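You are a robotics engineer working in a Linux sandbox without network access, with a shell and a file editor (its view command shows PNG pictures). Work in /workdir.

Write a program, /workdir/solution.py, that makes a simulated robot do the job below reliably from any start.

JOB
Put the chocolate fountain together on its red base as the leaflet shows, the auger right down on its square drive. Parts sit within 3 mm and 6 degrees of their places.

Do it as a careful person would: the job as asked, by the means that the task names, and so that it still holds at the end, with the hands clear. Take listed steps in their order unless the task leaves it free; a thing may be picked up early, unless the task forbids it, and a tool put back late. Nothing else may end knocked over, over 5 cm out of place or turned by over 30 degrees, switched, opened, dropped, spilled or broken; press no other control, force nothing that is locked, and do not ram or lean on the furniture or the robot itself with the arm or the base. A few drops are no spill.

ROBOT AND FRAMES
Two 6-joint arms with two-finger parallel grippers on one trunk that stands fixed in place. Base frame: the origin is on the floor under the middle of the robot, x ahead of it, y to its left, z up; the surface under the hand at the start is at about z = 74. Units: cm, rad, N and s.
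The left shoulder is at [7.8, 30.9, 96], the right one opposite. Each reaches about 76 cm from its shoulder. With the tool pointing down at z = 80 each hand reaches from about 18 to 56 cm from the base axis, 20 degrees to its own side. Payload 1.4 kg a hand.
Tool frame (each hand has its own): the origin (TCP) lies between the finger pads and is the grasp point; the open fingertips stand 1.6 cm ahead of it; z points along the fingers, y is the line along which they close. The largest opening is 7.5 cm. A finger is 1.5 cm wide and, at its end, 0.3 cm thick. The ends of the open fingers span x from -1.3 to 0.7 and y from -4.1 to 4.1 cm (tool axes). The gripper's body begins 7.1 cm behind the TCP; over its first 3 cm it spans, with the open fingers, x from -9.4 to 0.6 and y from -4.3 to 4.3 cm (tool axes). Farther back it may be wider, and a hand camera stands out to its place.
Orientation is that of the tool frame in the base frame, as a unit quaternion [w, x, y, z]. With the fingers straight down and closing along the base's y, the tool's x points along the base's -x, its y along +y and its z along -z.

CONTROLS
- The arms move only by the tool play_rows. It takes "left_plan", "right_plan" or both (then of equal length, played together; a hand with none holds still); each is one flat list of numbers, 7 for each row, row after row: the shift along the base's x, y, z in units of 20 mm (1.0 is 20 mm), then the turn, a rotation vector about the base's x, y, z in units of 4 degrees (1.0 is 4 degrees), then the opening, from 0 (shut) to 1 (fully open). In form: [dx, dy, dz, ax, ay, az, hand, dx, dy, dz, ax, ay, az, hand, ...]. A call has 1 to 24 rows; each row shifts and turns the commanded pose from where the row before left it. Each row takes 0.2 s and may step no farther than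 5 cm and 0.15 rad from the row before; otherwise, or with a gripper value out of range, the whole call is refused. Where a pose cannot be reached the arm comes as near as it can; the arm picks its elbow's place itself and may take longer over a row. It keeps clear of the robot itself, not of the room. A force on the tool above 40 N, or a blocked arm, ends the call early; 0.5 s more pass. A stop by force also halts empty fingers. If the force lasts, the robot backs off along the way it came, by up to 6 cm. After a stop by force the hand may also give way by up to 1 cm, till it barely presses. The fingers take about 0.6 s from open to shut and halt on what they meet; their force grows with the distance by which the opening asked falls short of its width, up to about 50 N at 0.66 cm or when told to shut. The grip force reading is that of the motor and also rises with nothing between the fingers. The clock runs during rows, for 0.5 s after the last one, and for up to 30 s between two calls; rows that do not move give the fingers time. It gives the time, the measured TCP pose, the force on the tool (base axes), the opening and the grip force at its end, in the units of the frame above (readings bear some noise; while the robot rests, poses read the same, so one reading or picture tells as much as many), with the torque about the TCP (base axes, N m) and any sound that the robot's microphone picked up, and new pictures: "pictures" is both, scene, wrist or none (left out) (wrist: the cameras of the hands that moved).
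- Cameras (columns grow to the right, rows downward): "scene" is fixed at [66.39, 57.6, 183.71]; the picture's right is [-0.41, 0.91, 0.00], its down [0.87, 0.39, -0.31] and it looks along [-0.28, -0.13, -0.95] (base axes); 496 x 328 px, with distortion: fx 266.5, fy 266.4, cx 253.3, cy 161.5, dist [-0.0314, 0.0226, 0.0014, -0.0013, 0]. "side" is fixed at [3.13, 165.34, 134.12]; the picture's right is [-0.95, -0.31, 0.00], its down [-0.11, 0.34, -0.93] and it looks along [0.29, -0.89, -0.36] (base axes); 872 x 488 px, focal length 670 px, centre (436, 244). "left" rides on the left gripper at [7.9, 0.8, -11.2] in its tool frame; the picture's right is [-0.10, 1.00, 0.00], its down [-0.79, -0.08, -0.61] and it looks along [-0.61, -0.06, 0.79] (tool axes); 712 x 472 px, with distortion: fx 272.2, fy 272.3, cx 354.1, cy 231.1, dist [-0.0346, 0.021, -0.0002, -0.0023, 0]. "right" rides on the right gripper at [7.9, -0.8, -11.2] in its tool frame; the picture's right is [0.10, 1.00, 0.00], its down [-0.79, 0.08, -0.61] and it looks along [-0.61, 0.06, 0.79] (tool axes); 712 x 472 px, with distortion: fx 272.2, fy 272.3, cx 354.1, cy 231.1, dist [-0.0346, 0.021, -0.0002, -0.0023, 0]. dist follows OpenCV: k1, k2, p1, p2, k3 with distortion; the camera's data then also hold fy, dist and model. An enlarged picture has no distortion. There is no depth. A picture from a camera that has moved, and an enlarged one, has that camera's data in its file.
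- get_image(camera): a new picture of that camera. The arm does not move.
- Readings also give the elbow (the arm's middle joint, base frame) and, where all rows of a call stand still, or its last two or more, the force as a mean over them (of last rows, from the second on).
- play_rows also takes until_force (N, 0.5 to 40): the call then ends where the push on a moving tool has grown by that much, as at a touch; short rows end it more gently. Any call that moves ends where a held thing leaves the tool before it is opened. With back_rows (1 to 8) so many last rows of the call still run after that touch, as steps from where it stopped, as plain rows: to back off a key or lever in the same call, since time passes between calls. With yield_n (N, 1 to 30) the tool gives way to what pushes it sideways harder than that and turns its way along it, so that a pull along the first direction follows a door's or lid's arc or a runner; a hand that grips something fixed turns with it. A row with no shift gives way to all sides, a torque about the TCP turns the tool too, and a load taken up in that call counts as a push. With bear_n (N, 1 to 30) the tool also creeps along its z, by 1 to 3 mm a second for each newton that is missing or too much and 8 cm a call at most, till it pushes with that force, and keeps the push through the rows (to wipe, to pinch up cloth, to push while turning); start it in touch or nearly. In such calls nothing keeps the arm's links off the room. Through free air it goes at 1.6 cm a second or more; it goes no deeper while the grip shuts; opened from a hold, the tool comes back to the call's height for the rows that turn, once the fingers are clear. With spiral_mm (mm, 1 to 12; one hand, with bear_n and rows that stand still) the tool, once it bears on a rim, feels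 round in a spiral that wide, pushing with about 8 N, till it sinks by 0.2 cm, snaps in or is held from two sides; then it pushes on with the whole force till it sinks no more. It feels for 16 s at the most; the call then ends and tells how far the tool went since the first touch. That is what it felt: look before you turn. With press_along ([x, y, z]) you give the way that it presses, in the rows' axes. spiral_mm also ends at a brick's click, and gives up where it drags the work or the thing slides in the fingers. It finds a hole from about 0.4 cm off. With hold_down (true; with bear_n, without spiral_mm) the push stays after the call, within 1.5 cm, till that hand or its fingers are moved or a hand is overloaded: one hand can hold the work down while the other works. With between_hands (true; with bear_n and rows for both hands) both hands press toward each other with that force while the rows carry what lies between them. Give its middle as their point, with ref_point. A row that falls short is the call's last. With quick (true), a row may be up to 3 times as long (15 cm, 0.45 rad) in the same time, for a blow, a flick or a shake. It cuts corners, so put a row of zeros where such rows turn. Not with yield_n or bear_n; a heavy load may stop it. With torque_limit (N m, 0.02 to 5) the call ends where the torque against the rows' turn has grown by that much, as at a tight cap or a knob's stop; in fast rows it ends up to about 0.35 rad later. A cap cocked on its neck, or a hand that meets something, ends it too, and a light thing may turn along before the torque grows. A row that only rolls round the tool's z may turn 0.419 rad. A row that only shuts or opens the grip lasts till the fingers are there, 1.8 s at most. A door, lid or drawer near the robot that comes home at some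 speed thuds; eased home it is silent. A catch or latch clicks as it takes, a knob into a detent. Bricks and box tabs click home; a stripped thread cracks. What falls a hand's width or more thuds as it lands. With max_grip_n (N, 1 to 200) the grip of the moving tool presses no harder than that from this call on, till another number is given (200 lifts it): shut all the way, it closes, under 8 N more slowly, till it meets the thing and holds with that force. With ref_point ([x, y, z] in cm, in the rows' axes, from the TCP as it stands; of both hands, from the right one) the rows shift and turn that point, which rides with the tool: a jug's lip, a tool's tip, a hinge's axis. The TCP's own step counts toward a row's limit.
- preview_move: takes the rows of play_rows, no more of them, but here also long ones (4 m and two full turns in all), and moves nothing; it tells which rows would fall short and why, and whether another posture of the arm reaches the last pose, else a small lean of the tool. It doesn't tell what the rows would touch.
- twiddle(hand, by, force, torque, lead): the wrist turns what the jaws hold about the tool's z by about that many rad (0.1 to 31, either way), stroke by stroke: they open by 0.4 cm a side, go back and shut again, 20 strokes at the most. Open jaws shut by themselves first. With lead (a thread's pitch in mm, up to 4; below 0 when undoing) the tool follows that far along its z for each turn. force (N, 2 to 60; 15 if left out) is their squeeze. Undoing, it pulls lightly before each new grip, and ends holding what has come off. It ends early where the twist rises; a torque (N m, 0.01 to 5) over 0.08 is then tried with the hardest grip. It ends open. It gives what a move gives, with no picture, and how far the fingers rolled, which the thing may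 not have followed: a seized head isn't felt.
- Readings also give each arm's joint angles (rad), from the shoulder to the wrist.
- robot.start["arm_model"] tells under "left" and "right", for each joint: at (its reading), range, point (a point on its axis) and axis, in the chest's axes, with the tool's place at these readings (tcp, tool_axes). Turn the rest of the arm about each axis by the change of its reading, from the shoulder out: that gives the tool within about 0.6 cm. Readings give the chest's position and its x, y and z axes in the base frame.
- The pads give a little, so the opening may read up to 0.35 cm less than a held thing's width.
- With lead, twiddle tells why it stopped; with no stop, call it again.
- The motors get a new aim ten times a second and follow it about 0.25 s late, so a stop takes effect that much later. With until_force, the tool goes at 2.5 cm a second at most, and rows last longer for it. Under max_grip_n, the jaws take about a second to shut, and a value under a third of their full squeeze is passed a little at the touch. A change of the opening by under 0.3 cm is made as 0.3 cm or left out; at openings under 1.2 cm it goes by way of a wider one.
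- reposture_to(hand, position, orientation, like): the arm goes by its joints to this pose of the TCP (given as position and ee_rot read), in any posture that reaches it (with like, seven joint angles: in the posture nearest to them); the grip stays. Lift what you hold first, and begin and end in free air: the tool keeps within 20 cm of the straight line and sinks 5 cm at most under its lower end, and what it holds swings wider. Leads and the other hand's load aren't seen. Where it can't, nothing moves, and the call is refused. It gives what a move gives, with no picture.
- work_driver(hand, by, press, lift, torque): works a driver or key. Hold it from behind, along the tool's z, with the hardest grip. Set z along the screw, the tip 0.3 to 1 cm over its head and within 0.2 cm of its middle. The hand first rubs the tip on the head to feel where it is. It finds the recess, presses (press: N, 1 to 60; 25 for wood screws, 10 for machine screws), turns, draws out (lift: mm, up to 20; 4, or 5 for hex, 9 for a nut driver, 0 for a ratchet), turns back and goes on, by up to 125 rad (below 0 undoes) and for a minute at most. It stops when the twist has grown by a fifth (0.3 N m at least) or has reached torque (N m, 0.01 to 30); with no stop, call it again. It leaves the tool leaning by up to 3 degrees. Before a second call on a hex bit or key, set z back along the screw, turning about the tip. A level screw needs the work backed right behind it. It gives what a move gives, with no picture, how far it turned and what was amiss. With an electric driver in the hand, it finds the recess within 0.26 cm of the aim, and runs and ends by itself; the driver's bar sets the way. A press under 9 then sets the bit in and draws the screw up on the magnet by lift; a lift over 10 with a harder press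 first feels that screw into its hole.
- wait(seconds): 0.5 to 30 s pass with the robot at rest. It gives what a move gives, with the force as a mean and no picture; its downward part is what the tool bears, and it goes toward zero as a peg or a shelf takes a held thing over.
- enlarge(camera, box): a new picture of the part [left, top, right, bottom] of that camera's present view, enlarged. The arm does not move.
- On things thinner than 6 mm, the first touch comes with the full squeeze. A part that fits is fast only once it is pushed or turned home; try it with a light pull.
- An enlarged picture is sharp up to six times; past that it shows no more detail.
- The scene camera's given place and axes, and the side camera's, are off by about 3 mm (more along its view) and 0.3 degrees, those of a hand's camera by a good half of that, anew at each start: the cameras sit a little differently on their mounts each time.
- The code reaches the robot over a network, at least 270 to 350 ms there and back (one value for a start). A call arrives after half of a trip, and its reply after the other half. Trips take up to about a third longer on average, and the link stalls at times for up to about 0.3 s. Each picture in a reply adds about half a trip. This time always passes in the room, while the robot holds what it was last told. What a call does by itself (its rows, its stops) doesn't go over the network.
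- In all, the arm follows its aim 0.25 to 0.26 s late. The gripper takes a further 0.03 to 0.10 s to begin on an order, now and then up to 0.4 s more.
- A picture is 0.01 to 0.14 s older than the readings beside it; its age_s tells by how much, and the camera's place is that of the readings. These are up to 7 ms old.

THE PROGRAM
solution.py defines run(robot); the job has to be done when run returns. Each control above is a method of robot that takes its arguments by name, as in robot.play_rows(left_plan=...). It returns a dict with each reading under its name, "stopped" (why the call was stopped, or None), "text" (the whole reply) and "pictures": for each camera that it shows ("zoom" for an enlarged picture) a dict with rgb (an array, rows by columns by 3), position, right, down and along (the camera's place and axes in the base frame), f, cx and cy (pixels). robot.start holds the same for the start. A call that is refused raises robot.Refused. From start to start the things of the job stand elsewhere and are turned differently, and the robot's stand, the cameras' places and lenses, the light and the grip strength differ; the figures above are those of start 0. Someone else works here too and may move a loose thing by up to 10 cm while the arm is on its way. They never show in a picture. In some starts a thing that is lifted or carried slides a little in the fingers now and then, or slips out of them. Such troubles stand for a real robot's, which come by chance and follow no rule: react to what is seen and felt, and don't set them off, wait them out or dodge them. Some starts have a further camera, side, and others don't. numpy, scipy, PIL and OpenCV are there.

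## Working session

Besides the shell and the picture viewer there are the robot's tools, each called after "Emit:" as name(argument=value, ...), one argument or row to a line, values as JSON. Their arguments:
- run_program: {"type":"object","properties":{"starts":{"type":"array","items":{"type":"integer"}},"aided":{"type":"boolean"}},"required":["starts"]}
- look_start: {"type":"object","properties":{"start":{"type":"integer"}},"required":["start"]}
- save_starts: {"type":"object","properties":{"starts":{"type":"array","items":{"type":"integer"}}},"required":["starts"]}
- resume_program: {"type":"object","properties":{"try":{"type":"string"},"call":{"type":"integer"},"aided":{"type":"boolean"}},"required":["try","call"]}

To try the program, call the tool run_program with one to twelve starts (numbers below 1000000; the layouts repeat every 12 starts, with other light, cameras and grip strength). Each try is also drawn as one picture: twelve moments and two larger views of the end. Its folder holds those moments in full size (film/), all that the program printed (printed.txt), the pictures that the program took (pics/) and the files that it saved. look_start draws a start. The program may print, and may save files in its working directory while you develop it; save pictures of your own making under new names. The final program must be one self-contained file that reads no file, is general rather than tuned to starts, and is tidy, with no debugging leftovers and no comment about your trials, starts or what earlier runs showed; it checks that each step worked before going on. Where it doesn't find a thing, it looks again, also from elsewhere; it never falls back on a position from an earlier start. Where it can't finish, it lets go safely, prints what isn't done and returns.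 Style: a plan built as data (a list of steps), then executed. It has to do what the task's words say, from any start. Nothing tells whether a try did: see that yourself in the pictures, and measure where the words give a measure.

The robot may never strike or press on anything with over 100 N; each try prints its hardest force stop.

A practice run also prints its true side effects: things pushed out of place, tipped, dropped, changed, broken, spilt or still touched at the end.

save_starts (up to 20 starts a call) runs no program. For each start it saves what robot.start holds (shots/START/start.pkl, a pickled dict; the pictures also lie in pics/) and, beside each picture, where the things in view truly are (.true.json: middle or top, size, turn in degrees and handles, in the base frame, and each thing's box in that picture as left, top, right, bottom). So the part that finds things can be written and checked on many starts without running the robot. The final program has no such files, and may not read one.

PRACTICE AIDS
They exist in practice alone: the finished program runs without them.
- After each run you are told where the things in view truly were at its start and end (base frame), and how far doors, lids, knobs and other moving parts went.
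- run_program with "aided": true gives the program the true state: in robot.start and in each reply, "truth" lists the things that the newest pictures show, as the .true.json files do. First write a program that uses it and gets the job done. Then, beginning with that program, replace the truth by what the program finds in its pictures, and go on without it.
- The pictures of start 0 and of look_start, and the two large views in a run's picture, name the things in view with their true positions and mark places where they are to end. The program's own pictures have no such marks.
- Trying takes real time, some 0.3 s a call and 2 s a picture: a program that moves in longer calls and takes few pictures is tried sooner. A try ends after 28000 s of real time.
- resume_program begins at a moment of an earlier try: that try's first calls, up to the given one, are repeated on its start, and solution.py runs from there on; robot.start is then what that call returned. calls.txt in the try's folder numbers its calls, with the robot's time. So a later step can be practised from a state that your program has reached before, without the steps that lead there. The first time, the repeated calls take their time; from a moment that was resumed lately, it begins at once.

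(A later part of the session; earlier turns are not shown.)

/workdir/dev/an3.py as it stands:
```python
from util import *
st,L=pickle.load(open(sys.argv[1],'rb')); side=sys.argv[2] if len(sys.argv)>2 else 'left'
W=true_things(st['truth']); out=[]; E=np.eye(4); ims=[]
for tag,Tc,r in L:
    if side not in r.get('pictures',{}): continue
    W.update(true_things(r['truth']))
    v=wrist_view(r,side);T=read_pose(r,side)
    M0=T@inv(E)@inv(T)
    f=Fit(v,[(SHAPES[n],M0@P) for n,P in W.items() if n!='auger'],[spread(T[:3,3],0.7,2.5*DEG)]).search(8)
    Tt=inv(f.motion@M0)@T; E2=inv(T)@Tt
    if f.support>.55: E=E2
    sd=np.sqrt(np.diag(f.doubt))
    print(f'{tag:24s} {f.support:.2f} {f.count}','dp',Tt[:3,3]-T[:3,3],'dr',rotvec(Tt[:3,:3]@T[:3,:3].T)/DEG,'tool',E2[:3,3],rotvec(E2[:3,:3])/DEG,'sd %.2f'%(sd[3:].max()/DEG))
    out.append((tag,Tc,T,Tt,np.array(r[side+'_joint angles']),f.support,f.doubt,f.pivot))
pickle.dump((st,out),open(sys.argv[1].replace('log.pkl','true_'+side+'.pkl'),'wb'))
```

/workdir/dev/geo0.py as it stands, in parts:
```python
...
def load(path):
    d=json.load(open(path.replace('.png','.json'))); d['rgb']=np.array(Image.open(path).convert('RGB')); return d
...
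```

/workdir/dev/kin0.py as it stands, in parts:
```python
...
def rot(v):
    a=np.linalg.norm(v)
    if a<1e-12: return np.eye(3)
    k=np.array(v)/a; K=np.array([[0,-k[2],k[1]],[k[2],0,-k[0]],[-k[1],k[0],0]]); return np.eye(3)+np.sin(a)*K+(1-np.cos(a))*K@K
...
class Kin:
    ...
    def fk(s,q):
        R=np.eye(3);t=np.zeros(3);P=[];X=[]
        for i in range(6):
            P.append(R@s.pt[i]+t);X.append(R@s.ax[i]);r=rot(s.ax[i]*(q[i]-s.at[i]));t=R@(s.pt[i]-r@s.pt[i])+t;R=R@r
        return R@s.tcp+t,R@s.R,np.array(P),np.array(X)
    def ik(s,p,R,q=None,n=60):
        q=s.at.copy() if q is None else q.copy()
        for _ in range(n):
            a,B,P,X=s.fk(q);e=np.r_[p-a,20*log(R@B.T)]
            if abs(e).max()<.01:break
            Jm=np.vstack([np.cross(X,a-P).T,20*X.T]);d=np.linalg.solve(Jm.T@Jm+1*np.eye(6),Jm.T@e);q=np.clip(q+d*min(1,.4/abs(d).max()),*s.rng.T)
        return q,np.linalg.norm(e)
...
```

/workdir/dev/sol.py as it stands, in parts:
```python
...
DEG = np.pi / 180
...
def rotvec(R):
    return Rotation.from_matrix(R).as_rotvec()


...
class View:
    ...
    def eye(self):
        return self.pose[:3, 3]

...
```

```bash
cd /workdir/dev; python3 an3.py ../runs/008_start8/log.pkl | cut -c1-150| head -20; python3 an3.py ../runs/008_start10/log.pkl > /dev/null
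cat > an4.py <<'EOF'
from util import *
from kin0 import Kin,J
for f in ['007_start0','008_start8','008_start10']:
    st,D=pickle.load(open(f'../runs/{f}/true_left.pkl','rb'));K=Kin(st,'left')
    rows={}
    def build(kind):
        A=[];b=[];raw=[]
        for tag,Tc,T,Tt,q,sup,doubt,piv in D:
            if sup<.62 or np.sqrt(np.diag(doubt))[3:].max()>.3*DEG: continue
            q=q[J];a,R,P,X=K.fk(q);qc,_=K.ik(Tc[:3,3],Tc[:3,:3],q)
            Jm=np.vstack([np.cross(X,a-P).T,X.T]); e=np.r_[Tt[:3,3]-T[:3,3],rotvec(Tt[:3,:3]@T[:3,:3].T)]
            cols=[]
            if 'tool' in kind: cols.append(np.kron(np.eye(2),R))
            if 'world' in kind: cols.append(np.eye(6))
            if 'joint' in kind: cols.append(Jm)
            if 'lash' in kind: cols.append(Jm*np.clip((qc-q)/np.array([3,8,8,8,8,8])*1000,-1,1))
            if 'grav' in kind:
                tau=np.cross(X,(a-0.5*15*R[:,2])-P)[:,2]/40; cols.append(Jm*tau)
            w=np.array([1,1,1,30,30,30])
            A.append(np.hstack(cols)*w[:,None]);b.append(e*w)
        A=np.vstack(A);b=np.concatenate(b);x=np.linalg.solve(A.T@A+1e-3*np.eye(A.shape[1]),A.T@b);r=(b-A@x).reshape(-1,6)/w
        print(f,kind,len(r),'rms cm',r[:,:3].std(0),'deg',r[:,3:].std(0)/DEG)
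        if len(kind)>1: print('     ',[(k,(x[6*i:6*i+6]*(np.array([1,1,1,1/DEG,1/DEG,1/DEG]) if k in('tool','world') else 1000)).round(1).tolist()) for i,k in enumerate(kind)])
    for kind in (['tool'],['world'],['joint'],['tool','joint'],['tool','joint','lash'],['tool','joint','lash','grav']): build(kind)
EOF
python3 an4.py
```

```text
A                        0.70 639 dp [-0.59 -1.06  0.35] dr [-2.57 -3.51  0.58] tool [ 0.53 -1.06 -0.43] [ 2.45 -3.51 -0.97] sd 0.10
P [40.  7. 94.] -6 12    0.74 700 dp [-0.49 -0.85  0.38] dr [-2.7  -3.24  0.81] tool [ 0.33 -0.89 -0.45] [ 2.2  -3.47 -1.24] sd 0.11
P [30.  4. 90.] 2 24     0.66 530 dp [-0.96 -1.32  0.62] dr [-3.33 -2.05  0.65] tool [ 0.67 -1.28 -0.98] [ 2.85 -1.93 -1.97] sd 0.10
P [40.  4. 90.] 2 8      0.75 700 dp [-0.58 -1.04  0.29] dr [-2.67 -3.25  0.6 ] tool [ 0.58 -1.01 -0.38] [ 2.69 -3.12 -1.02] sd 0.10
P [43. 28. 95.] -49 30   0.71 700 dp [-0.46  0.09  0.84] dr [-0.31 -3.9   0.47] tool [-0.08 -0.3  -0.91] [-2.61 -2.8   0.94] sd 0.09
P [31.  5. 92.] -2 29    0.69 700 dp [-0.89 -1.19  0.56] dr [-3.47 -2.34  0.52] tool [ 0.48 -1.23 -0.89] [ 2.72 -2.47 -2.07] sd 0.10
P [41. 19. 92.] -34 22   0.73 700 dp [-0.49 -0.46  0.79] dr [-1.65 -3.8   0.4 ] tool [-0.15 -0.65 -0.79] [-0.82 -4.08 -0.15] sd 0.08
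P [41.  7. 91.] -9 15    0.74 700 dp [-0.56 -0.78  0.5 ] dr [-2.78 -3.13  0.63] tool [ 0.27 -0.87 -0.59] [ 1.97 -3.56 -1.17] sd 0.09
P [32.  4. 89.] 11 35    0.73 615 dp [-1.   -1.3   0.48] dr [-3.39 -2.13  0.53] tool [ 0.73 -1.09 -1.1 ] [ 2.75 -1.47 -2.56] sd 0.09
P [34. 10. 89.] -22 36   0.69 700 dp [-0.93 -0.86  0.93] dr [-2.85 -2.97  0.13] tool [-0.08 -1.13 -1.08] [ 1.19 -3.8  -1.04] sd 0.07
P [41. 14. 91.] -11 13   0.77 700 dp [-0.48 -0.77  0.52] dr [-2.14 -3.71  0.51] tool [ 0.2  -0.84 -0.59] [ 1.27 -4.02 -0.87] sd 0.09
P [34.  6. 95.] -7 42    0.71 700 dp [-1.07 -1.03  0.75] dr [-3.3  -2.38  0.17] tool [ 0.23 -1.15 -1.18] [ 2.16 -2.76 -2.08] sd 0.08
P [46. 14. 93.] -21 34   0.76 700 dp [-0.74 -0.58  0.95] dr [-2.04 -3.62  0.14] tool [-0.14 -0.81 -1.06] [ 0.45 -4.11 -0.48] sd 0.08
P [32. 10. 88.] 0 42     0.71 687 dp [-1.07 -1.05  0.84] dr [-3.31 -2.39  0.27] tool [ 0.25 -1.05 -1.34] [ 2.3  -2.39 -2.39] sd 0.08
P [28.  4. 94.] 13 44    0.66 700 dp [-1.28 -1.43  0.28] dr [-3.8  -1.51  0.47] tool [ 0.95 -1.1  -1.29] [ 2.61 -0.59 -3.13] sd 0.11
P [44. 15. 93.] -19 10   0.75 700 dp [-0.47 -0.72  0.37] dr [-2.   -3.82  0.57] tool [ 0.14 -0.83 -0.4 ] [ 0.54 -4.26 -0.71] sd 0.11
P [45.  4. 90.] 19 2     0.80 619 dp [-0.41 -0.63  0.11] dr [-2.41 -3.69  0.9 ] tool [ 0.59 -0.46 -0.13] [ 3.43 -2.73 -1.01] sd 0.10
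P [45.  4. 92.] 4 23     0.75 700 dp [-0.95 -0.59 -0.14] dr [-2.16 -2.29  0.6 ] tool [ 0.98 -0.51 -0.22] [ 1.98 -2.08 -1.42] sd 0.09
P [36. 16. 90.] -23 43   0.70 700 dp [-0.91 -0.54  1.17] dr [-2.15 -3.5   0.05] tool [-0.33 -0.85 -1.29] [ 0.42 -4.06 -0.46] sd 0.08
P [48. 16. 92.] -49 13   0.74 700 dp [-0.41 -0.52  0.51] dr [-1.71 -3.67  0.51] tool [-0.24 -0.64 -0.48] [-1.74 -3.69 -0.15] sd 0.07
007_start0 ['tool'] 32 rms cm [0.07 0.11 0.09] deg [0.21 0.32 0.13]
007_start0 ['world'] 32 rms cm [0.1  0.15 0.09] deg [0.21 0.22 0.21]
007_start0 ['joint'] 32 rms cm [0.09 0.14 0.14] deg [0.23 0.13 0.13]
007_start0 ['tool', 'joint'] 32 rms cm [0.07 0.09 0.09] deg [0.22 0.14 0.13]
      [('tool', [0.3, -0.0, -0.5, -0.2, -0.1, 1.8]), ('joint', [5.3, 1.2, 9.6, -17.9, 14.2, 35.5])]
007_start0 ['tool', 'joint', 'lash'] 32 rms cm [0.07 0.04 0.09] deg [0.22 0.14 0.07]
      [('tool', [0.2, -0.0, -0.5, -0.1, -0.2, 1.8]), ('joint', [5.4, -0.3, 11.2, -16.4, 14.7, 33.9]), ('lash', [-2.3, -0.1, -0.1, 0.2, -1.3, -0.9])]
007_start0 ['tool', 'joint', 'lash', 'grav'] 32 rms cm [0.07 0.03 0.05] deg [0.18 0.13 0.06]
      [('tool', [0.2, -0.0, -0.4, 0.1, 0.2, 1.6]), ('joint', [6.4, -30.9, 31.9, -24.1, 17.9, 32.6]), ('lash', [-2.4, -1.2, -0.3, 0.0, -0.5, -1.1]), ('grav', [0.0, -25.7, 20.7, -12.8, -92.0, -1139.7])]
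008_start8 ['tool'] 36 rms cm [0.39 0.2  0.45] deg [1.5  1.47 0.33]
008_start8 ['world'] 36 rms cm [0.3  0.36 0.37] deg [0.78 0.91 0.24]
008_start8 ['joint'] 36 rms cm [0.14 0.5  0.46] deg [0.48 0.66 0.15]
008_start8 ['tool', 'joint'] 36 rms cm [0.16 0.27 0.44] deg [0.4  0.58 0.12]
      [('tool', [0.7, -0.0, -0.7, -0.3, -0.6, 0.2]), ('joint', [10.0, -29.6, 41.5, -75.4, -10.9, 23.4])]
008_start8 ['tool', 'joint', 'lash'] 36 rms cm [0.17 0.25 0.44] deg [0.42 0.56 0.1 ]
      [('tool', [0.7, -0.0, -0.8, -0.3, -0.6, -0.0]), ('joint', [9.8, -26.4, 39.3, -75.3, -10.6, 19.5]), ('lash', [-2.7, -0.5, -1.9, -0.7, -3.0, -1.3])]
008_start8 ['tool', 'joint', 'lash', 'grav'] 36 rms cm [0.16 0.27 0.31] deg [0.41 0.61 0.1 ]
      [('tool', [0.9, -0.0, -0.5, -0.3, -0.5, 1.3]), ('joint', [7.6, -72.6, 117.5, -72.7, -10.9, 40.6]), ('lash', [-2.4, -3.1, -1.3, 1.0, -2.6, -1.3]), ('grav', [0.0, -42.7, 122.7, -146.5, -25.7, 298.0])]
008_start10 ['tool'] 19 rms cm [0.33 0.1  0.48] deg [0.79 0.97 0.1 ]
008_start10 ['world'] 19 rms cm [0.35 0.18 0.48] deg [0.65 1.21 0.36]
008_start10 ['joint'] 19 rms cm [0.18 0.29 0.43] deg [0.56 0.87 0.15]
008_start10 ['tool', 'joint'] 19 rms cm [0.16 0.11 0.42] deg [0.22 0.75 0.18]
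      [('tool', [0.3, 0.0, -0.5, -1.0, -0.6, 1.2]), ('joint', [9.0, -23.6, 34.3, -44.5, 0.1, -44.4])]
008_start10 ['tool', 'joint', 'lash'] 19 rms cm [0.16 0.1  0.41] deg [0.22 0.73 0.16]
      [('tool', [0.3, 0.0, -0.5, -1.0, -0.5, 0.8]), ('joint', [9.6, -21.4, 33.0, -46.4, 1.2, -51.8]), ('lash', [-0.9, -3.3, -0.3, 0.6, 0.8, -1.6])]
008_start10 ['tool', 'joint', 'lash', 'grav'] 19 rms cm [0.16 0.12 0.4 ] deg [0.17 0.64 0.18]
      [('tool', [0.3, 0.0, -0.7, -1.0, -0.6, 0.1]), ('joint', [10.4, 14.6, 38.3, -49.0, 1.2, -63.0]), ('lash', [-1.1, -1.0, -0.0, 1.0, 0.2, -1.2]), ('grav', [0.0, 35.5, 10.2, 3.1, 90.7, 504.5])]
```

```bash
cd /workdir/dev; python3 - <<'EOF'
s=open('an4.py').read()
s=s.replace("            w=np.array","""            if 'gain' in kind: cols.append(Jm*(q-K.at))
            if 'quad' in kind: cols.append(Jm*(q-K.at)**2)
            w=np.array""")
s=s.replace("(['tool'],['world'],['joint'],['tool','joint'],['tool','joint','lash'],['tool','joint','lash','grav'])","(['joint','gain'],['tool','joint','lash','gain'],['tool','joint','lash','gain','grav'],['tool','joint','lash','gain','quad'])")
open('an4.py','w').write(s)
EOF
python3 an4.py
```

```text
007_start0 ['joint', 'gain'] 32 rms cm [0.08 0.11 0.05] deg [0.2  0.15 0.12]
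      [('joint', [7.3, -22.5, 22.2, -15.3, 15.5, 5.5]), ('gain', [-1.6, 11.5, -9.7, -5.7, -25.8, -1.6])]
007_start0 ['tool', 'joint', 'lash', 'gain'] 32 rms cm [0.07 0.02 0.04] deg [0.18 0.12 0.07]
      [('tool', [0.1, -0.0, -0.3, -0.0, -0.2, 1.1]), ('joint', [6.2, -9.9, 15.3, -15.6, 16.7, 23.7]), ('lash', [-2.8, -1.0, -0.3, -0.5, -0.7, -1.3]), ('gain', [3.3, 8.4, -9.9, -4.1, -12.7, 2.3])]
007_start0 ['tool', 'joint', 'lash', 'gain', 'grav'] 32 rms cm [0.06 0.03 0.04] deg [0.18 0.11 0.07]
      [('tool', [0.2, -0.0, -0.2, -0.0, 0.1, 0.8]), ('joint', [6.6, -3.6, -2.9, -12.9, 16.3, 18.4]), ('lash', [-2.8, -1.1, -0.5, -0.9, -0.6, -1.4]), ('gain', [0.0, 14.5, -28.6, -13.8, -61.0, -759.1]), ('grav', [3.2, 22.4, -3.8, 6.4, -2.5, 1.6])]
007_start0 ['tool', 'joint', 'lash', 'gain', 'quad'] 32 rms cm [0.07 0.03 0.04] deg [0.15 0.1  0.08]
      [('tool', [0.1, -0.0, -0.3, -0.1, -0.2, 0.9]), ('joint', [5.7, -8.8, 15.8, -19.7, 13.0, 19.8]), ('lash', [-2.9, -1.0, -0.6, -0.8, 0.9, -1.3]), ('gain', [6.2, 0.1, -9.6, -16.2, -22.8, 2.3]), ('quad', [-2.5, 11.9, -6.7, -10.1, 169.7, -0.2])]
008_start8 ['joint', 'gain'] 36 rms cm [0.16 0.26 0.34] deg [0.56 0.75 0.33]
      [('joint', [20.9, -67.3, 82.2, -94.7, -1.3, 32.2]), ('gain', [36.0, -0.5, -24.3, -32.4, 3.7, 13.8])]
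008_start8 ['tool', 'joint', 'lash', 'gain'] 36 rms cm [0.17 0.2  0.32] deg [0.42 0.59 0.13]
      [('tool', [0.6, -0.0, -0.4, -0.5, -0.9, 1.3]), ('joint', [8.1, -42.7, 55.3, -91.3, -13.9, 42.3]), ('lash', [-2.9, -3.2, -1.6, 1.0, -1.9, -1.6]), ('gain', [13.0, -0.3, -30.4, -41.3, -10.9, 5.6])]
008_start8 ['tool', 'joint', 'lash', 'gain', 'grav'] 36 rms cm [0.19 0.22 0.28] deg [0.31 0.49 0.17]
      [('tool', [0.2, -0.0, -0.8, -0.2, -2.0, 2.5]), ('joint', [7.4, -139.1, 163.8, -104.0, -7.4, 65.6]), ('lash', [-2.6, -2.4, 0.0, 0.1, -2.3, -0.9]), ('gain', [0.0, -128.6, 151.6, 54.9, 254.2, -71.6]), ('grav', [3.2, -77.7, -35.8, -65.2, -61.4, 7.3])]
008_start8 ['tool', 'joint', 'lash', 'gain', 'quad'] 36 rms cm [0.19 0.23 0.26] deg [0.34 0.45 0.17]
      [('tool', [0.8, -0.0, -0.2, -0.5, -1.0, 1.2]), ('joint', [5.7, -41.4, 39.7, -69.1, -13.5, 38.9]), ('lash', [-2.9, -2.9, 0.5, 1.5, -1.6, -1.1]), ('gain', [6.6, 23.9, -9.1, -14.7, -34.8, 5.3]), ('quad', [36.8, -8.9, -24.1, 21.5, 40.8, 4.5])]
008_start10 ['joint', 'gain'] 19 rms cm [0.17 0.17 0.44] deg [0.35 0.79 0.17]
      [('joint', [18.4, -32.2, 29.8, -27.2, 14.6, -53.1]), ('gain', [29.4, 4.5, 18.8, 7.5, 22.2, 13.8])]
008_start10 ['tool', 'joint', 'lash', 'gain'] 19 rms cm [0.16 0.1  0.4 ] deg [0.14 0.58 0.19]
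      [('tool', [0.3, 0.0, -0.4, -1.2, -0.2, -0.1]), ('joint', [10.7, -25.6, 38.3, -55.4, -4.7, -65.2]), ('lash', [-1.8, -1.3, 1.0, 2.3, -1.0, -1.7]), ('gain', [18.1, -18.4, -7.4, -11.4, 29.8, 5.4])]
008_start10 ['tool', 'joint', 'lash', 'gain', 'grav'] 19 rms cm [0.19 0.11 0.32] deg [0.12 0.51 0.18]
      [('tool', [0.3, -0.0, -0.9, -0.9, 0.0, 2.9]), ('joint', [6.2, -156.0, 188.5, -88.1, -0.6, -18.4]), ('lash', [-2.0, -1.9, -1.7, 0.6, -1.2, -2.4]), ('gain', [0.0, -165.2, 203.1, 70.0, -51.7, 527.0]), ('grav', [7.4, -113.9, -13.4, -39.7, 33.3, 0.5])]
008_start10 ['tool', 'joint', 'lash', 'gain', 'quad'] 19 rms cm [0.14 0.1  0.28] deg [0.13 0.47 0.13]
      [('tool', [0.4, 0.0, -0.3, -0.8, -0.5, 0.9]), ('joint', [9.5, -19.8, 27.3, -33.3, 1.1, -47.4]), ('lash', [-1.8, -0.4, 1.7, 2.2, -1.0, -0.8]), ('gain', [11.1, 11.3, 2.0, 26.0, 8.9, 4.0]), ('quad', [14.0, -21.5, -28.5, 41.7, 13.8, 0.1])]
```

```bash
cd /workdir/dev; cat > an5.py <<'EOF'
from util import *
from kin0 import Kin,J
for f in ['008_start8','008_start10']:
    st,D=pickle.load(open(f'../runs/{f}/true_left.pkl','rb'));K=Kin(st,'left');O=[]
    for n,(tag,Tc,T,Tt,q,sup,doubt,piv) in enumerate(D):
        if sup<.62 or np.sqrt(np.diag(doubt))[3:].max()>.3*DEG: continue
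        q=q[J];a,R,P,X=K.fk(q);qc,_=K.ik(Tc[:3,3],Tc[:3,:3],q)
        Jm=np.vstack([np.cross(X,a-P).T,X.T]); e=np.r_[Tt[:3,3]-T[:3,3],rotvec(Tt[:3,:3]@T[:3,:3].T)]
        rad=np.hypot(*(P[3,:2]-P[1,:2]))
        O.append((q[1],f'{n:2d} q {str(q):42s} dq {str((np.linalg.solve(Jm,e)*1000).round().astype(int)):32s} qc-q {((qc-q)*1000).round().astype(int)} r {rad:.0f}'))
    print(f);[print(o[1]) for o in sorted(O)]
EOF
python3 an5.py
```

```text
008_start8
25 q [ 0.09 -0.23  2.39  0.25  1.28 -0.32]      dq [  2 -98  64 -39  -5  10]        qc-q [ -5  -6   5   5 -15 -10] r 18
18 q [ 0.44 -0.18  2.48  0.09  1.6   0.03]      dq [ 31 -93  63 -40  16  29]        qc-q [ -2 -10  11 -12 -10 -11] r 18
20 q [ 0.32 -0.15  2.27  0.39  1.49 -0.1 ]      dq [ 15 -89  61 -44   2  22]        qc-q [  2 -18  25 -18   8   6] r 20
13 q [ 0.83 -0.01  2.35  0.26  2.08  0.68]      dq [ 51 -57  40 -25  22  60]        qc-q [ 8 -9  3  7 13 12] r 22
 9 q [0.67 0.02 2.27 0.26 1.75 0.24]            dq [ 40 -71  60 -54  18  40]        qc-q [ -2 -19  15 -15  -8  -3] r 23
11 q [0.85 0.02 2.04 0.52 2.02 0.6 ]            dq [ 45 -52  45 -43  20  49]        qc-q [  8 -13  12 -13  17   6] r 25
14 q [1.11 0.11 1.95 0.87 2.31 1.26]            dq [ 55 -16  11  -9   8  85]        qc-q [ 8  3 -2 10 13 10] r 27
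 5 q [0.87 0.13 1.96 0.69 1.93 0.77]            dq [ 42 -47  44 -50  11  54]        qc-q [ 9  9 -8  6 16 13] r 28
30 q [0.71 0.16 1.99 0.34 1.95 0.43]            dq [ 38 -62  66 -64  16  35]        qc-q [ -2 -16   8 -10  -9  -8] r 28
 4 q [-0.04  0.18  1.79  0.84  1.18 -0.83]      dq [ -7 -82  78 -66  -7   5]        qc-q [ -3 -15  -5   2 -12  -8] r 30
 6 q [ 0.29  0.19  1.85  0.73  1.47 -0.28]      dq [ 13 -80  79 -72  -1  22]        qc-q [ -3  10 -10   6 -14  -5] r 29
35 q [0.81 0.2  1.94 0.82 1.87 0.93]            dq [ 40 -50  50 -55   4  52]        qc-q [-12 -15 -22 -13  -2 -29] r 29
 0 q [0.5  0.21 1.59 1.21 1.64 0.5 ]            dq [ 31 -71  71 -72  -4  42]        qc-q [ -3 -10   4 -10  10  -7] r 31
 2 q [0.89 0.23 1.89 0.78 1.9  0.88]            dq [ 43 -44  35 -41   4  58]        qc-q [  3 -17   8 -12   7   5] r 30
12 q [0.4  0.24 1.81 0.49 1.6  0.04]            dq [ 19 -78  89 -82   6  22]        qc-q [-3  8 -6  6 -7 -7] r 31
26 q [0.98 0.24 1.81 0.89 2.27 1.28]            dq [ 45 -27  27 -27   5  71]        qc-q [ 10  11 -10  13  11  16] r 31
 8 q [0.93 0.25 1.95 0.65 2.11 1.03]            dq [ 44 -36  35 -37  10  62]        qc-q [  7 -18  11  -5  13  10] r 30
28 q [0.76 0.28 1.63 0.89 1.75 0.47]            dq [ 31 -55  62 -69   6  44]        qc-q [  9 -20  10  -9  16  -7] r 32
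36 q [0.54 0.3  1.66 0.95 1.79 0.73]            dq [ 30 -69  77 -77   2  39]        qc-q [-20  18 -18   6 -26 -39] r 33
24 q [0.93 0.3  1.77 0.92 2.15 1.28]            dq [ 42 -34  39 -44   4  62]        qc-q [  7 -13   8  -2  12  14] r 32
10 q [0.42 0.39 1.62 0.89 1.64 0.23]            dq [ 20 -76  90 -87  -1  30]        qc-q [ -3  13  -8   7 -13  -6] r 35
29 q [0.74 0.46 1.48 0.99 1.98 1.09]            dq [ 35 -57  74 -75   1  44]        qc-q [ 0  9 -1  5 12 12] r 37
 7 q [0.59 0.49 1.48 0.91 1.67 0.41]            dq [ 19 -72  95 -92  -2  32]        qc-q [  4  12 -11  11  10   6] r 37
 1 q [0.57 0.51 1.31 1.15 1.66 0.47]            dq [ 20 -75  98 -94  -3  35]        qc-q [  5  15 -14 -14  10  -9] r 38
33 q [0.5  0.53 1.41 0.97 1.68 0.45]            dq [  16  -78  107 -100   -4   29]  qc-q [ -7  28 -29   3  -3 -20] r 38
15 q [0.39 0.55 1.29 1.11 1.59 0.06]            dq [  17  -87  120 -108   -2   28]  qc-q [-2  4  6 -5 -8 -7] r 39
32 q [ 0.11  0.56  1.43  1.14  1.52 -0.73]      dq [  3 -82 106 -93 -10  15]        qc-q [ -8  -1 -57  29  13 -31] r 39
19 q [ 0.33  0.62  1.23  1.09  1.46 -0.52]      dq [  11  -89  127 -110   -3   21]  qc-q [ -5  14 -10   8  -7  -8] r 40
23 q [0.62 0.63 1.18 1.3  1.64 0.97]            dq [  21  -71  107 -104   -6   35]  qc-q [  6 -20  14 -15  11  10] r 41
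17 q [0.62 0.63 1.28 0.98 1.81 0.67]            dq [  20  -72  128 -102    1   33]  qc-q [  7 -24 -30  -7  13  -7] r 41
 3 q [0.62 0.68 1.2  1.15 1.67 0.66]            dq [  24  -77  115 -108   -1   35]  qc-q [ -4  13  -8   6 -11 -12] r 42
27 q [0.62 0.7  1.11 1.22 1.66 0.63]            dq [  24  -82  124 -112   -1   35]  qc-q [ -2   6   6  -5 -10  -9] r 42
21 q [0.58 0.75 0.95 1.34 1.66 0.78]            dq [  19  -98  157 -131    0   34]  qc-q [ 8 10  9 -3 -7 11] r 43
22 q [0.5  0.82 0.78 1.52 1.59 0.69]            dq [  20 -127  214 -162   -3   32]  qc-q [ -2  31 -42  19 -12  -9] r 44
34 q [0.36 0.92 0.54 1.54 1.62 0.19]            dq [  15 -231  359 -260   -4   24]  qc-q [ -11   60 -136   -3  -21  -32] r 45
16 q [0.52 1.02 0.59 1.5  1.6  0.85]            dq [  13 -206  382 -253   -4   29]  qc-q [  7  -1  30 -18  -2  12] r 47
008_start10
25 q [ 0.09 -0.23  2.39  0.25  1.27 -0.33]      dq [  8 -59  37 -15  10 -62]        qc-q [  1  -2   0   2 -10  -3] r 18
11 q [0.85 0.02 2.05 0.51 2.03 0.6 ]            dq [ 38 -27  29 -21  39 -43]        qc-q [ 6 -5 -3 -5 12  5] r 25
 9 q [0.68 0.02 2.28 0.26 1.75 0.25]            dq [ 33 -41  38 -28  33 -51]        qc-q [ -7 -16  10 -10 -11  -8] r 23
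 5 q [0.88 0.12 1.97 0.68 1.94 0.77]            dq [ 36 -21  22 -18  33 -37]        qc-q [  6  11 -17  19   7  13] r 28
 4 q [-0.04  0.17  1.8   0.83  1.18 -0.83]      dq [ -2 -47  45 -33   2 -71]        qc-q [ -5  -8 -14  12 -11  -7] r 29
 6 q [ 0.28  0.19  1.85  0.72  1.46 -0.28]      dq [ 13 -48  47 -37  13 -59]        qc-q [  0  10 -12  18  -4  -4] r 29
35 q [0.81 0.2  1.91 0.82 1.88 0.93]            dq [ 33 -20  19 -19  26 -37]        qc-q [-16 -17   5 -13  -8 -30] r 29
 0 q [0.5  0.21 1.59 1.21 1.65 0.5 ]            dq [ 30 -38  35 -31  17 -43]        qc-q [ -5 -12   4 -11   8  -7] r 31
 2 q [0.89 0.23 1.88 0.79 1.9  0.87]            dq [ 33 -18  22 -22  30 -38]        qc-q [  6 -19  25 -22  11  10] r 30
12 q [0.4  0.24 1.81 0.48 1.6  0.04]            dq [ 18 -46  51 -40  19 -60]        qc-q [-2 10 -8 11 -7 -9] r 31
26 q [0.99 0.25 1.81 0.89 2.28 1.29]            dq [ 33  -7  11  -5  26 -31]        qc-q [ 7  8 -6 10  4 10] r 31
 8 q [0.93 0.26 1.95 0.65 2.11 1.03]            dq [ 34 -14  20 -16  31 -36]        qc-q [  4 -21   9  -3   8  12] r 30
24 q [0.93 0.3  1.77 0.92 2.15 1.28]            dq [ 34 -10  17 -14  28 -33]        qc-q [  7 -13   3   0  12  17] r 32
 7 q [0.59 0.49 1.48 0.91 1.67 0.41]            dq [ 19 -38  49 -43  20 -52]        qc-q [  4  12 -10  15   8   8] r 37
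 1 q [0.56 0.52 1.29 1.16 1.66 0.47]            dq [ 18 -40  51 -43  19 -48]        qc-q [  8   4   4 -21   8  -7] r 38
17 q [0.62 0.63 1.24 0.98 1.82 0.67]            dq [ 19 -34  51 -42  20 -51]        qc-q [  3 -19   6  -6   8  -9] r 41
 3 q [0.62 0.67 1.21 1.13 1.67 0.66]            dq [ 23 -38  55 -48  22 -48]        qc-q [ -4  23 -23  20 -13  -8] r 42
34 q [0.36 0.89 0.54 1.52 1.61 0.19]            dq [  16  -98  169 -106   14  -56]  qc-q [ -11   91 -139   19  -19  -32] r 44
31 q [ 0.24  1.02  0.36  1.52  1.39 -0.64]      dq [   9 -194  291 -199   11  -63]  qc-q [  -9   51 -110   11  -11  -30] r 45
```

```bash
cd /workdir/dev; cat > an6.py <<'EOF'
from util import *
from kin0 import Kin,J
def frames(K,q):
    R=np.eye(3);out=[R]
    for i in range(6): R=R@rot(K.ax[i]*(q[i]-K.at[i])); out.append(R)
    return out
for f in ['007_start0','008_start8','008_start10']:
    st,D=pickle.load(open(f'../runs/{f}/true_left.pkl','rb'));K=Kin(st,'left')
    F0=frames(K,np.array([0,0,np.pi/2,0,np.pi/2,0]))
    def build(kind,show=True):
        A=[];b=[];sig=[]
        for tag,Tc,T,Tt,q,sup,doubt,piv in D:
            if sup<.62 or np.sqrt(np.diag(doubt))[3:].max()>.3*DEG: continue
            q=q[J];a,R,P,X=K.fk(q);qc,_=K.ik(Tc[:3,3],Tc[:3,:3],q);F=frames(K,q);PP=np.vstack([P[:1],P])
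            Jm=np.vstack([np.cross(X,a-P).T,X.T]); e=np.r_[Tt[:3,3]-T[:3,3],rotvec(Tt[:3,:3]@T[:3,:3].T)]
            cols=[]
            for k in kind:
                if k=='joint': cols.append(Jm/30)
                if k=='rotonly': cols.append(np.vstack([0*X.T,X.T])/30)
                if k=='lash': cols.append(Jm*np.clip((qc-q)/np.array([3,8,8,8,8,8])*1000,-1,1)/30)
                if k=='grav': cols.append(Jm*np.cross(X,(a-0.5*15*R[:,2])-P)[:,2]/40/30)
                if k[0]=='L':
                    i=int(k[1]);B=F[i]@F0[i].T; cols.append(np.block([[B,np.cross(B.T,a-PP[i]).T/30],[0*B,B/30]]))
            w=np.array([1,1,1,30,30,30])
            A.append(np.hstack(cols)*w[:,None]);b.append(e*w)
        A=np.vstack(A);b=np.concatenate(b);x=np.linalg.solve(A.T@A+1e-2*np.eye(A.shape[1]),A.T@b);r=(b-A@x).reshape(-1,6)/w
        print(f,kind,len(r),'rms cm',r[:,:3].std(0),'deg',r[:,3:].std(0)/DEG)
        if show:
          for i,k in enumerate(kind): print('     ',k,x[6*i:6*i+6]*(np.array([1,1,1,1/DEG/30,1/DEG/30,1/DEG/30]) if k[0]=='L' else 1/DEG/30))
    build(['joint','rotonly','lash'])
    build(['L0','joint','L6','lash'])
    build(['L0','L1','L2','L3','L4','L5','L6','lash'])
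EOF
python3 an6.py
```

```text
007_start0 ['joint', 'rotonly', 'lash'] 32 rms cm [0.09 0.06 0.09] deg [0.23 0.12 0.08]
      joint [ 0.47  0.11 -0.55  1.22  1.01 -0.04]
      rotonly [-0.42 -0.43 -0.43 -0.43 -0.17 -0.01]
      lash [-0.16 -0.02 -0.04 -0.02 -0.1  -0.05]
007_start0 ['L0', 'joint', 'L6', 'lash'] 32 rms cm [0.05 0.03 0.04] deg [0.07 0.12 0.06]
      L0 [-0.07 -0.29 -0.27 -0.08 -1.32 -0.14]
      joint [ 0.14  1.24  0.11 -0.64  1.32  0.  ]
      L6 [-0.47 -0.09 -0.08 -0.   -0.02  0.08]
      lash [-0.14 -0.02 -0.03 -0.04 -0.11 -0.05]
007_start0 ['L0', 'L1', 'L2', 'L3', 'L4', 'L5', 'L6', 'lash'] 32 rms cm [0.05 0.02 0.03] deg [0.06 0.12 0.05]
      L0 [-0.04 -0.34 -0.26 -0.13 -1.36  0.02]
      L1 [-0.37 -0.07 -0.26  0.07  0.35  0.02]
      L2 [ 0.22 -0.07  0.27  0.15  0.41  0.  ]
      L3 [ 0.24 -0.07 -0.21  0.07  0.04 -0.18]
      L4 [-0.27 -0.07  0.05 -0.07 -0.37  0.58]
      L5 [-0.1   0.2   0.05  0.05  0.36  0.61]
      L6 [-0.1  -0.06 -0.15  0.   -0.07  0.06]
      lash [-0.15 -0.02 -0.04 -0.05 -0.11 -0.06]
008_start8 ['joint', 'rotonly', 'lash'] 36 rms cm [0.24 0.41 0.41] deg [0.29 0.56 0.25]
      joint [ 1.16 -1.26  0.65 -0.52 -0.58  1.91]
      rotonly [-1.71 -1.02 -1.02 -1.02  0.13 -1.82]
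      lash [ 0.2  -0.03 -0.02  0.03 -0.08  0.17]
008_start8 ['L0', 'joint', 'L6', 'lash'] 36 rms cm [0.13 0.09 0.23] deg [0.23 0.52 0.08]
      L0 [-1.86 -0.09  0.69  0.77  0.04  0.25]
      joint [-0.25 -0.26  0.98 -4.95 -0.9   0.19]
      L6 [-0.24  0.08 -0.16 -0.19 -0.33 -0.28]
      lash [-0.14 -0.19 -0.04  0.03 -0.07 -0.05]
008_start8 ['L0', 'L1', 'L2', 'L3', 'L4', 'L5', 'L6', 'lash'] 36 rms cm [0.14 0.1  0.21] deg [0.23 0.51 0.07]
      L0 [-1.95 -0.34  0.7   1.27 -0.27  0.32]
      L1 [-0.41 -0.01  0.7  -0.61 -0.34  0.32]
      L2 [ 0.35 -0.01 -0.31  0.23 -0.15 -0.1 ]
      L3 [ 0.69 -0.01 -1.19 -0.02 -0.73 -0.15]
      L4 [-0.06 -0.01  0.    0.36 -2.86 -0.46]
      L5 [-0.14  0.45  0.   -0.42 -0.1  -0.46]
      L6 [-0.14  0.17 -0.09 -0.54 -0.31 -0.29]
      lash [-0.15 -0.17 -0.04  0.04 -0.08 -0.03]
008_start10 ['joint', 'rotonly', 'lash'] 19 rms cm [0.16 0.28 0.39] deg [0.39 0.75 0.21]
      joint [-0.09 -2.4   2.56 -2.45 -2.04 -3.05]
      rotonly [-0.71  0.03  0.03  0.03  2.64 -1.88]
      lash [ 0.17 -0.17 -0.09 -0.09  0.18  0.08]
008_start10 ['L0', 'joint', 'L6', 'lash'] 19 rms cm [0.13 0.09 0.36] deg [0.23 0.68 0.12]
      L0 [-0.36 -0.23  0.4  -0.27 -2.66 -0.02]
      joint [ 0.02  1.12  2.35 -3.97 -0.47 -1.96]
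      L6 [-0.12 -0.03 -0.17  1.96  0.67  0.59]
      lash [-0.05 -0.22 -0.17 -0.05  0.02 -0.04]
008_start10 ['L0', 'L1', 'L2', 'L3', 'L4', 'L5', 'L6', 'lash'] 19 rms cm [0.14 0.07 0.3 ] deg [0.23 0.65 0.13]
      L0 [-1.98 -0.42  0.66 -0.81 -2.31 -0.25]
      L1 [ 0.22  0.4   0.66  0.94  0.65 -0.25]
      L2 [ 0.18  0.4  -0.36 -0.15  0.67 -0.41]
      L3 [ 1.1   0.4  -1.15 -0.19  0.37 -0.16]
      L4 [-1.01  0.4   0.07 -0.43 -1.84 -0.14]
      L5 [ 0.38 -0.56  0.07  1.73 -0.41 -0.33]
      L6 [0.38 0.31 0.11 1.87 0.58 1.09]
      lash [-0.11 -0.2  -0.25 -0.14 -0.02 -0.06]
```

```bash
cd /workdir/dev; python3 - <<'EOF'
s=open('an6.py').read()
s=s.replace("A.append(np.hstack","sig.append((tag,q,sup));A.append(np.hstack").replace("        if show:\n","        for s_,rr in sorted(zip(sig,r),key=lambda a:a[1][4]): print('   ',s_[0],s_[1],'%.2f'%s_[2],rr[:3],rr[3:]/DEG)\n        if show:\n")
s=s.replace("    build(['joint','rotonly','lash'])\n","").replace("    build(['L0','L1','L2','L3','L4','L5','L6','lash'])\n","").replace("['007_start0','008_start8','008_start10']","['008_start8']")
exec(s)
EOF
```

```text
008_start8 ['L0', 'joint', 'L6', 'lash'] 36 rms cm [0.13 0.09 0.23] deg [0.23 0.52 0.08]
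    P [49. 14. 97.] -11 9 [0.36 0.92 0.54 1.54 1.62 0.19] 0.76 [ 0.55 -0.29  1.19] [-1.13 -2.93 -0.12]
    P [32.  4. 92.] 23 35 [0.93 0.3  1.77 0.92 2.15 1.28] 0.66 [ 0.1  -0.06  0.07] [-0.12 -0.2  -0.08]
    P [28.  4. 94.] 13 44 [1.11 0.11 1.95 0.87 2.31 1.26] 0.66 [ 0.07 -0.08 -0.01] [ 0.02 -0.1  -0.  ]
    A [0.5  0.21 1.59 1.21 1.64 0.5 ] 0.70 [-0.09  0.02  0.1 ] [-0.18 -0.09 -0.02]
    P [31.  7. 90.] 8 22 [0.81 0.2  1.94 0.82 1.87 0.93] 0.72 [0.21 0.07 0.12] [-0.07 -0.08  0.08]
    P [34. 10. 89.] -22 36 [0.67 0.02 2.27 0.26 1.75 0.24] 0.69 [ 0.02 -0.01  0.05] [ 0.03 -0.07  0.03]
    P [34.  6. 95.] -7 42 [0.85 0.02 2.04 0.52 2.02 0.6 ] 0.71 [-0.05  0.06  0.04] [ 0.05 -0.05 -0.02]
    P [32.  4. 89.] 11 35 [0.93 0.25 1.95 0.65 2.11 1.03] 0.73 [ 0.07 -0.12  0.13] [ 0.04 -0.04  0.06]
    P [35.  4. 95.] -15 24 [0.76 0.28 1.63 0.89 1.75 0.47] 0.73 [-0.02  0.06  0.08] [ 0.1  -0.03  0.05]
    P [45.  4. 90.] 19 2 [0.52 1.02 0.59 1.5  1.6  0.85] 0.80 [-0.2   0.16 -0.11] [-0.12 -0.03 -0.03]
    P [43. 28. 95.] -49 30 [-0.04  0.18  1.79  0.84  1.18 -0.83] 0.71 [-0.04  0.03  0.06] [ 0.09 -0.03  0.14]
    P [32.  4. 93.] 21 42 [0.98 0.24 1.81 0.89 2.27 1.28] 0.66 [ 0.11 -0.09 -0.07] [ 0.05  0.01 -0.  ]
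    P [32. 10. 88.] 0 42 [ 0.83 -0.01  2.35  0.26  2.08  0.68] 0.71 [ 0.06 -0.12  0.11] [-0.11  0.02  0.08]
    P [40.  6. 93.] -9 43 [0.71 0.16 1.99 0.34 1.95 0.43] 0.72 [-0.09 -0.03  0.03] [-0.06  0.03 -0.17]
    P [31.  5. 92.] -2 29 [0.87 0.13 1.96 0.69 1.93 0.77] 0.69 [ 0.09 -0.02 -0.08] [0.11 0.03 0.07]
    P [38. 23. 93.] -31 45 [ 0.09 -0.23  2.39  0.25  1.28 -0.32] 0.72 [ 0.01  0.04 -0.09] [-0.12  0.04  0.17]
    P [36. 16. 90.] -23 43 [ 0.44 -0.18  2.48  0.09  1.6   0.03] 0.70 [-0.    0.01 -0.02] [-0.04  0.05  0.1 ]
    P [43.  7. 95.] 11 0 [0.5  0.82 0.78 1.52 1.59 0.69] 0.77 [-0.09  0.05 -0.19] [-0.04  0.05 -0.06]
    P [48. 16. 92.] -49 13 [ 0.33  0.62  1.23  1.09  1.46 -0.52] 0.74 [-0.05  0.01 -0.11] [ 0.21  0.07 -0.02]
    P [44. 15. 93.] -19 10 [0.39 0.55 1.29 1.11 1.59 0.06] 0.75 [-0.1  -0.04 -0.13] [ 0.08  0.09 -0.04]
    P [39. 12. 93.] 11 17 [0.54 0.3  1.66 0.95 1.79 0.73] 0.76 [ 0.04 -0.05 -0.09] [-0.12  0.11 -0.04]
    P [38.  4. 93.] 20 6 [0.62 0.63 1.18 1.3  1.64 0.97] 0.78 [-0.02  0.04  0.01] [-0.09  0.11 -0.13]
    P [42.  4. 93.] 12 7 [0.58 0.75 0.95 1.34 1.66 0.78] 0.77 [-0.07  0.06 -0.18] [ 0.08  0.12 -0.01]
    P [30.  4. 90.] 2 24 [0.89 0.23 1.89 0.78 1.9  0.88] 0.66 [-0.01 -0.09  0.29] [0.07 0.12 0.04]
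    P [37. 19. 92.] -25 37 [ 0.32 -0.15  2.27  0.39  1.49 -0.1 ] 0.72 [-0.03  0.06  0.03] [-0.08  0.13  0.12]
    P [40.  4. 90.] 2 8 [0.62 0.68 1.2  1.15 1.67 0.66] 0.75 [ 0.    0.01 -0.08] [ 0.09  0.13 -0.04]
    P [45. 28. 91.] -49 3 [ 0.11  0.56  1.43  1.14  1.52 -0.73] 0.71 [ 0.01 -0.08  0.01] [ 0.08  0.13 -0.07]
    P [39.  4. 92.] 23 27 [0.74 0.46 1.48 0.99 1.98 1.09] 0.74 [-0.06 -0.09 -0.1 ] [-0.07  0.14 -0.19]
    P [41.  4. 91.] 1 8 [0.62 0.7  1.11 1.22 1.66 0.63] 0.77 [-0.07  0.03 -0.07] [ 0.12  0.16 -0.05]
    P [41. 14. 91.] -11 13 [0.42 0.39 1.62 0.89 1.64 0.23] 0.77 [ 0.03 -0.06 -0.08] [ 0.02  0.16 -0.01]
    P [41. 19. 92.] -34 22 [ 0.29  0.19  1.85  0.73  1.47 -0.28] 0.73 [ 0.01  0.01 -0.07] [0.07 0.17 0.07]
    P [41.  7. 91.] -9 15 [0.59 0.49 1.48 0.91 1.67 0.41] 0.74 [-0.01  0.03 -0.06] [ 0.06  0.18 -0.02]
    P [40.  7. 94.] -6 12 [0.57 0.51 1.31 1.15 1.66 0.47] 0.74 [-0.04  0.05 -0.07] [ 0.1   0.22 -0.02]
    P [46. 14. 93.] -21 34 [0.4  0.24 1.81 0.49 1.6  0.04] 0.76 [-0.05 -0.01 -0.19] [0.07 0.24 0.05]
    P [44. 10. 91.] -3 14 [0.5  0.53 1.41 0.97 1.68 0.45] 0.78 [ 0.07  0.16 -0.12] [-0.07  0.25  0.14]
    P [45.  4. 92.] 4 23 [0.62 0.63 1.28 0.98 1.81 0.67] 0.75 [-0.39  0.28 -0.42] [ 0.56  0.78 -0.08]
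      L0 [-1.86 -0.09  0.69  0.77  0.04  0.25]
      joint [-0.25 -0.26  0.98 -4.95 -0.9   0.19]
      L6 [-0.24  0.08 -0.16 -0.19 -0.33 -0.28]
      lash [-0.14 -0.19 -0.04  0.03 -0.07 -0.05]
```

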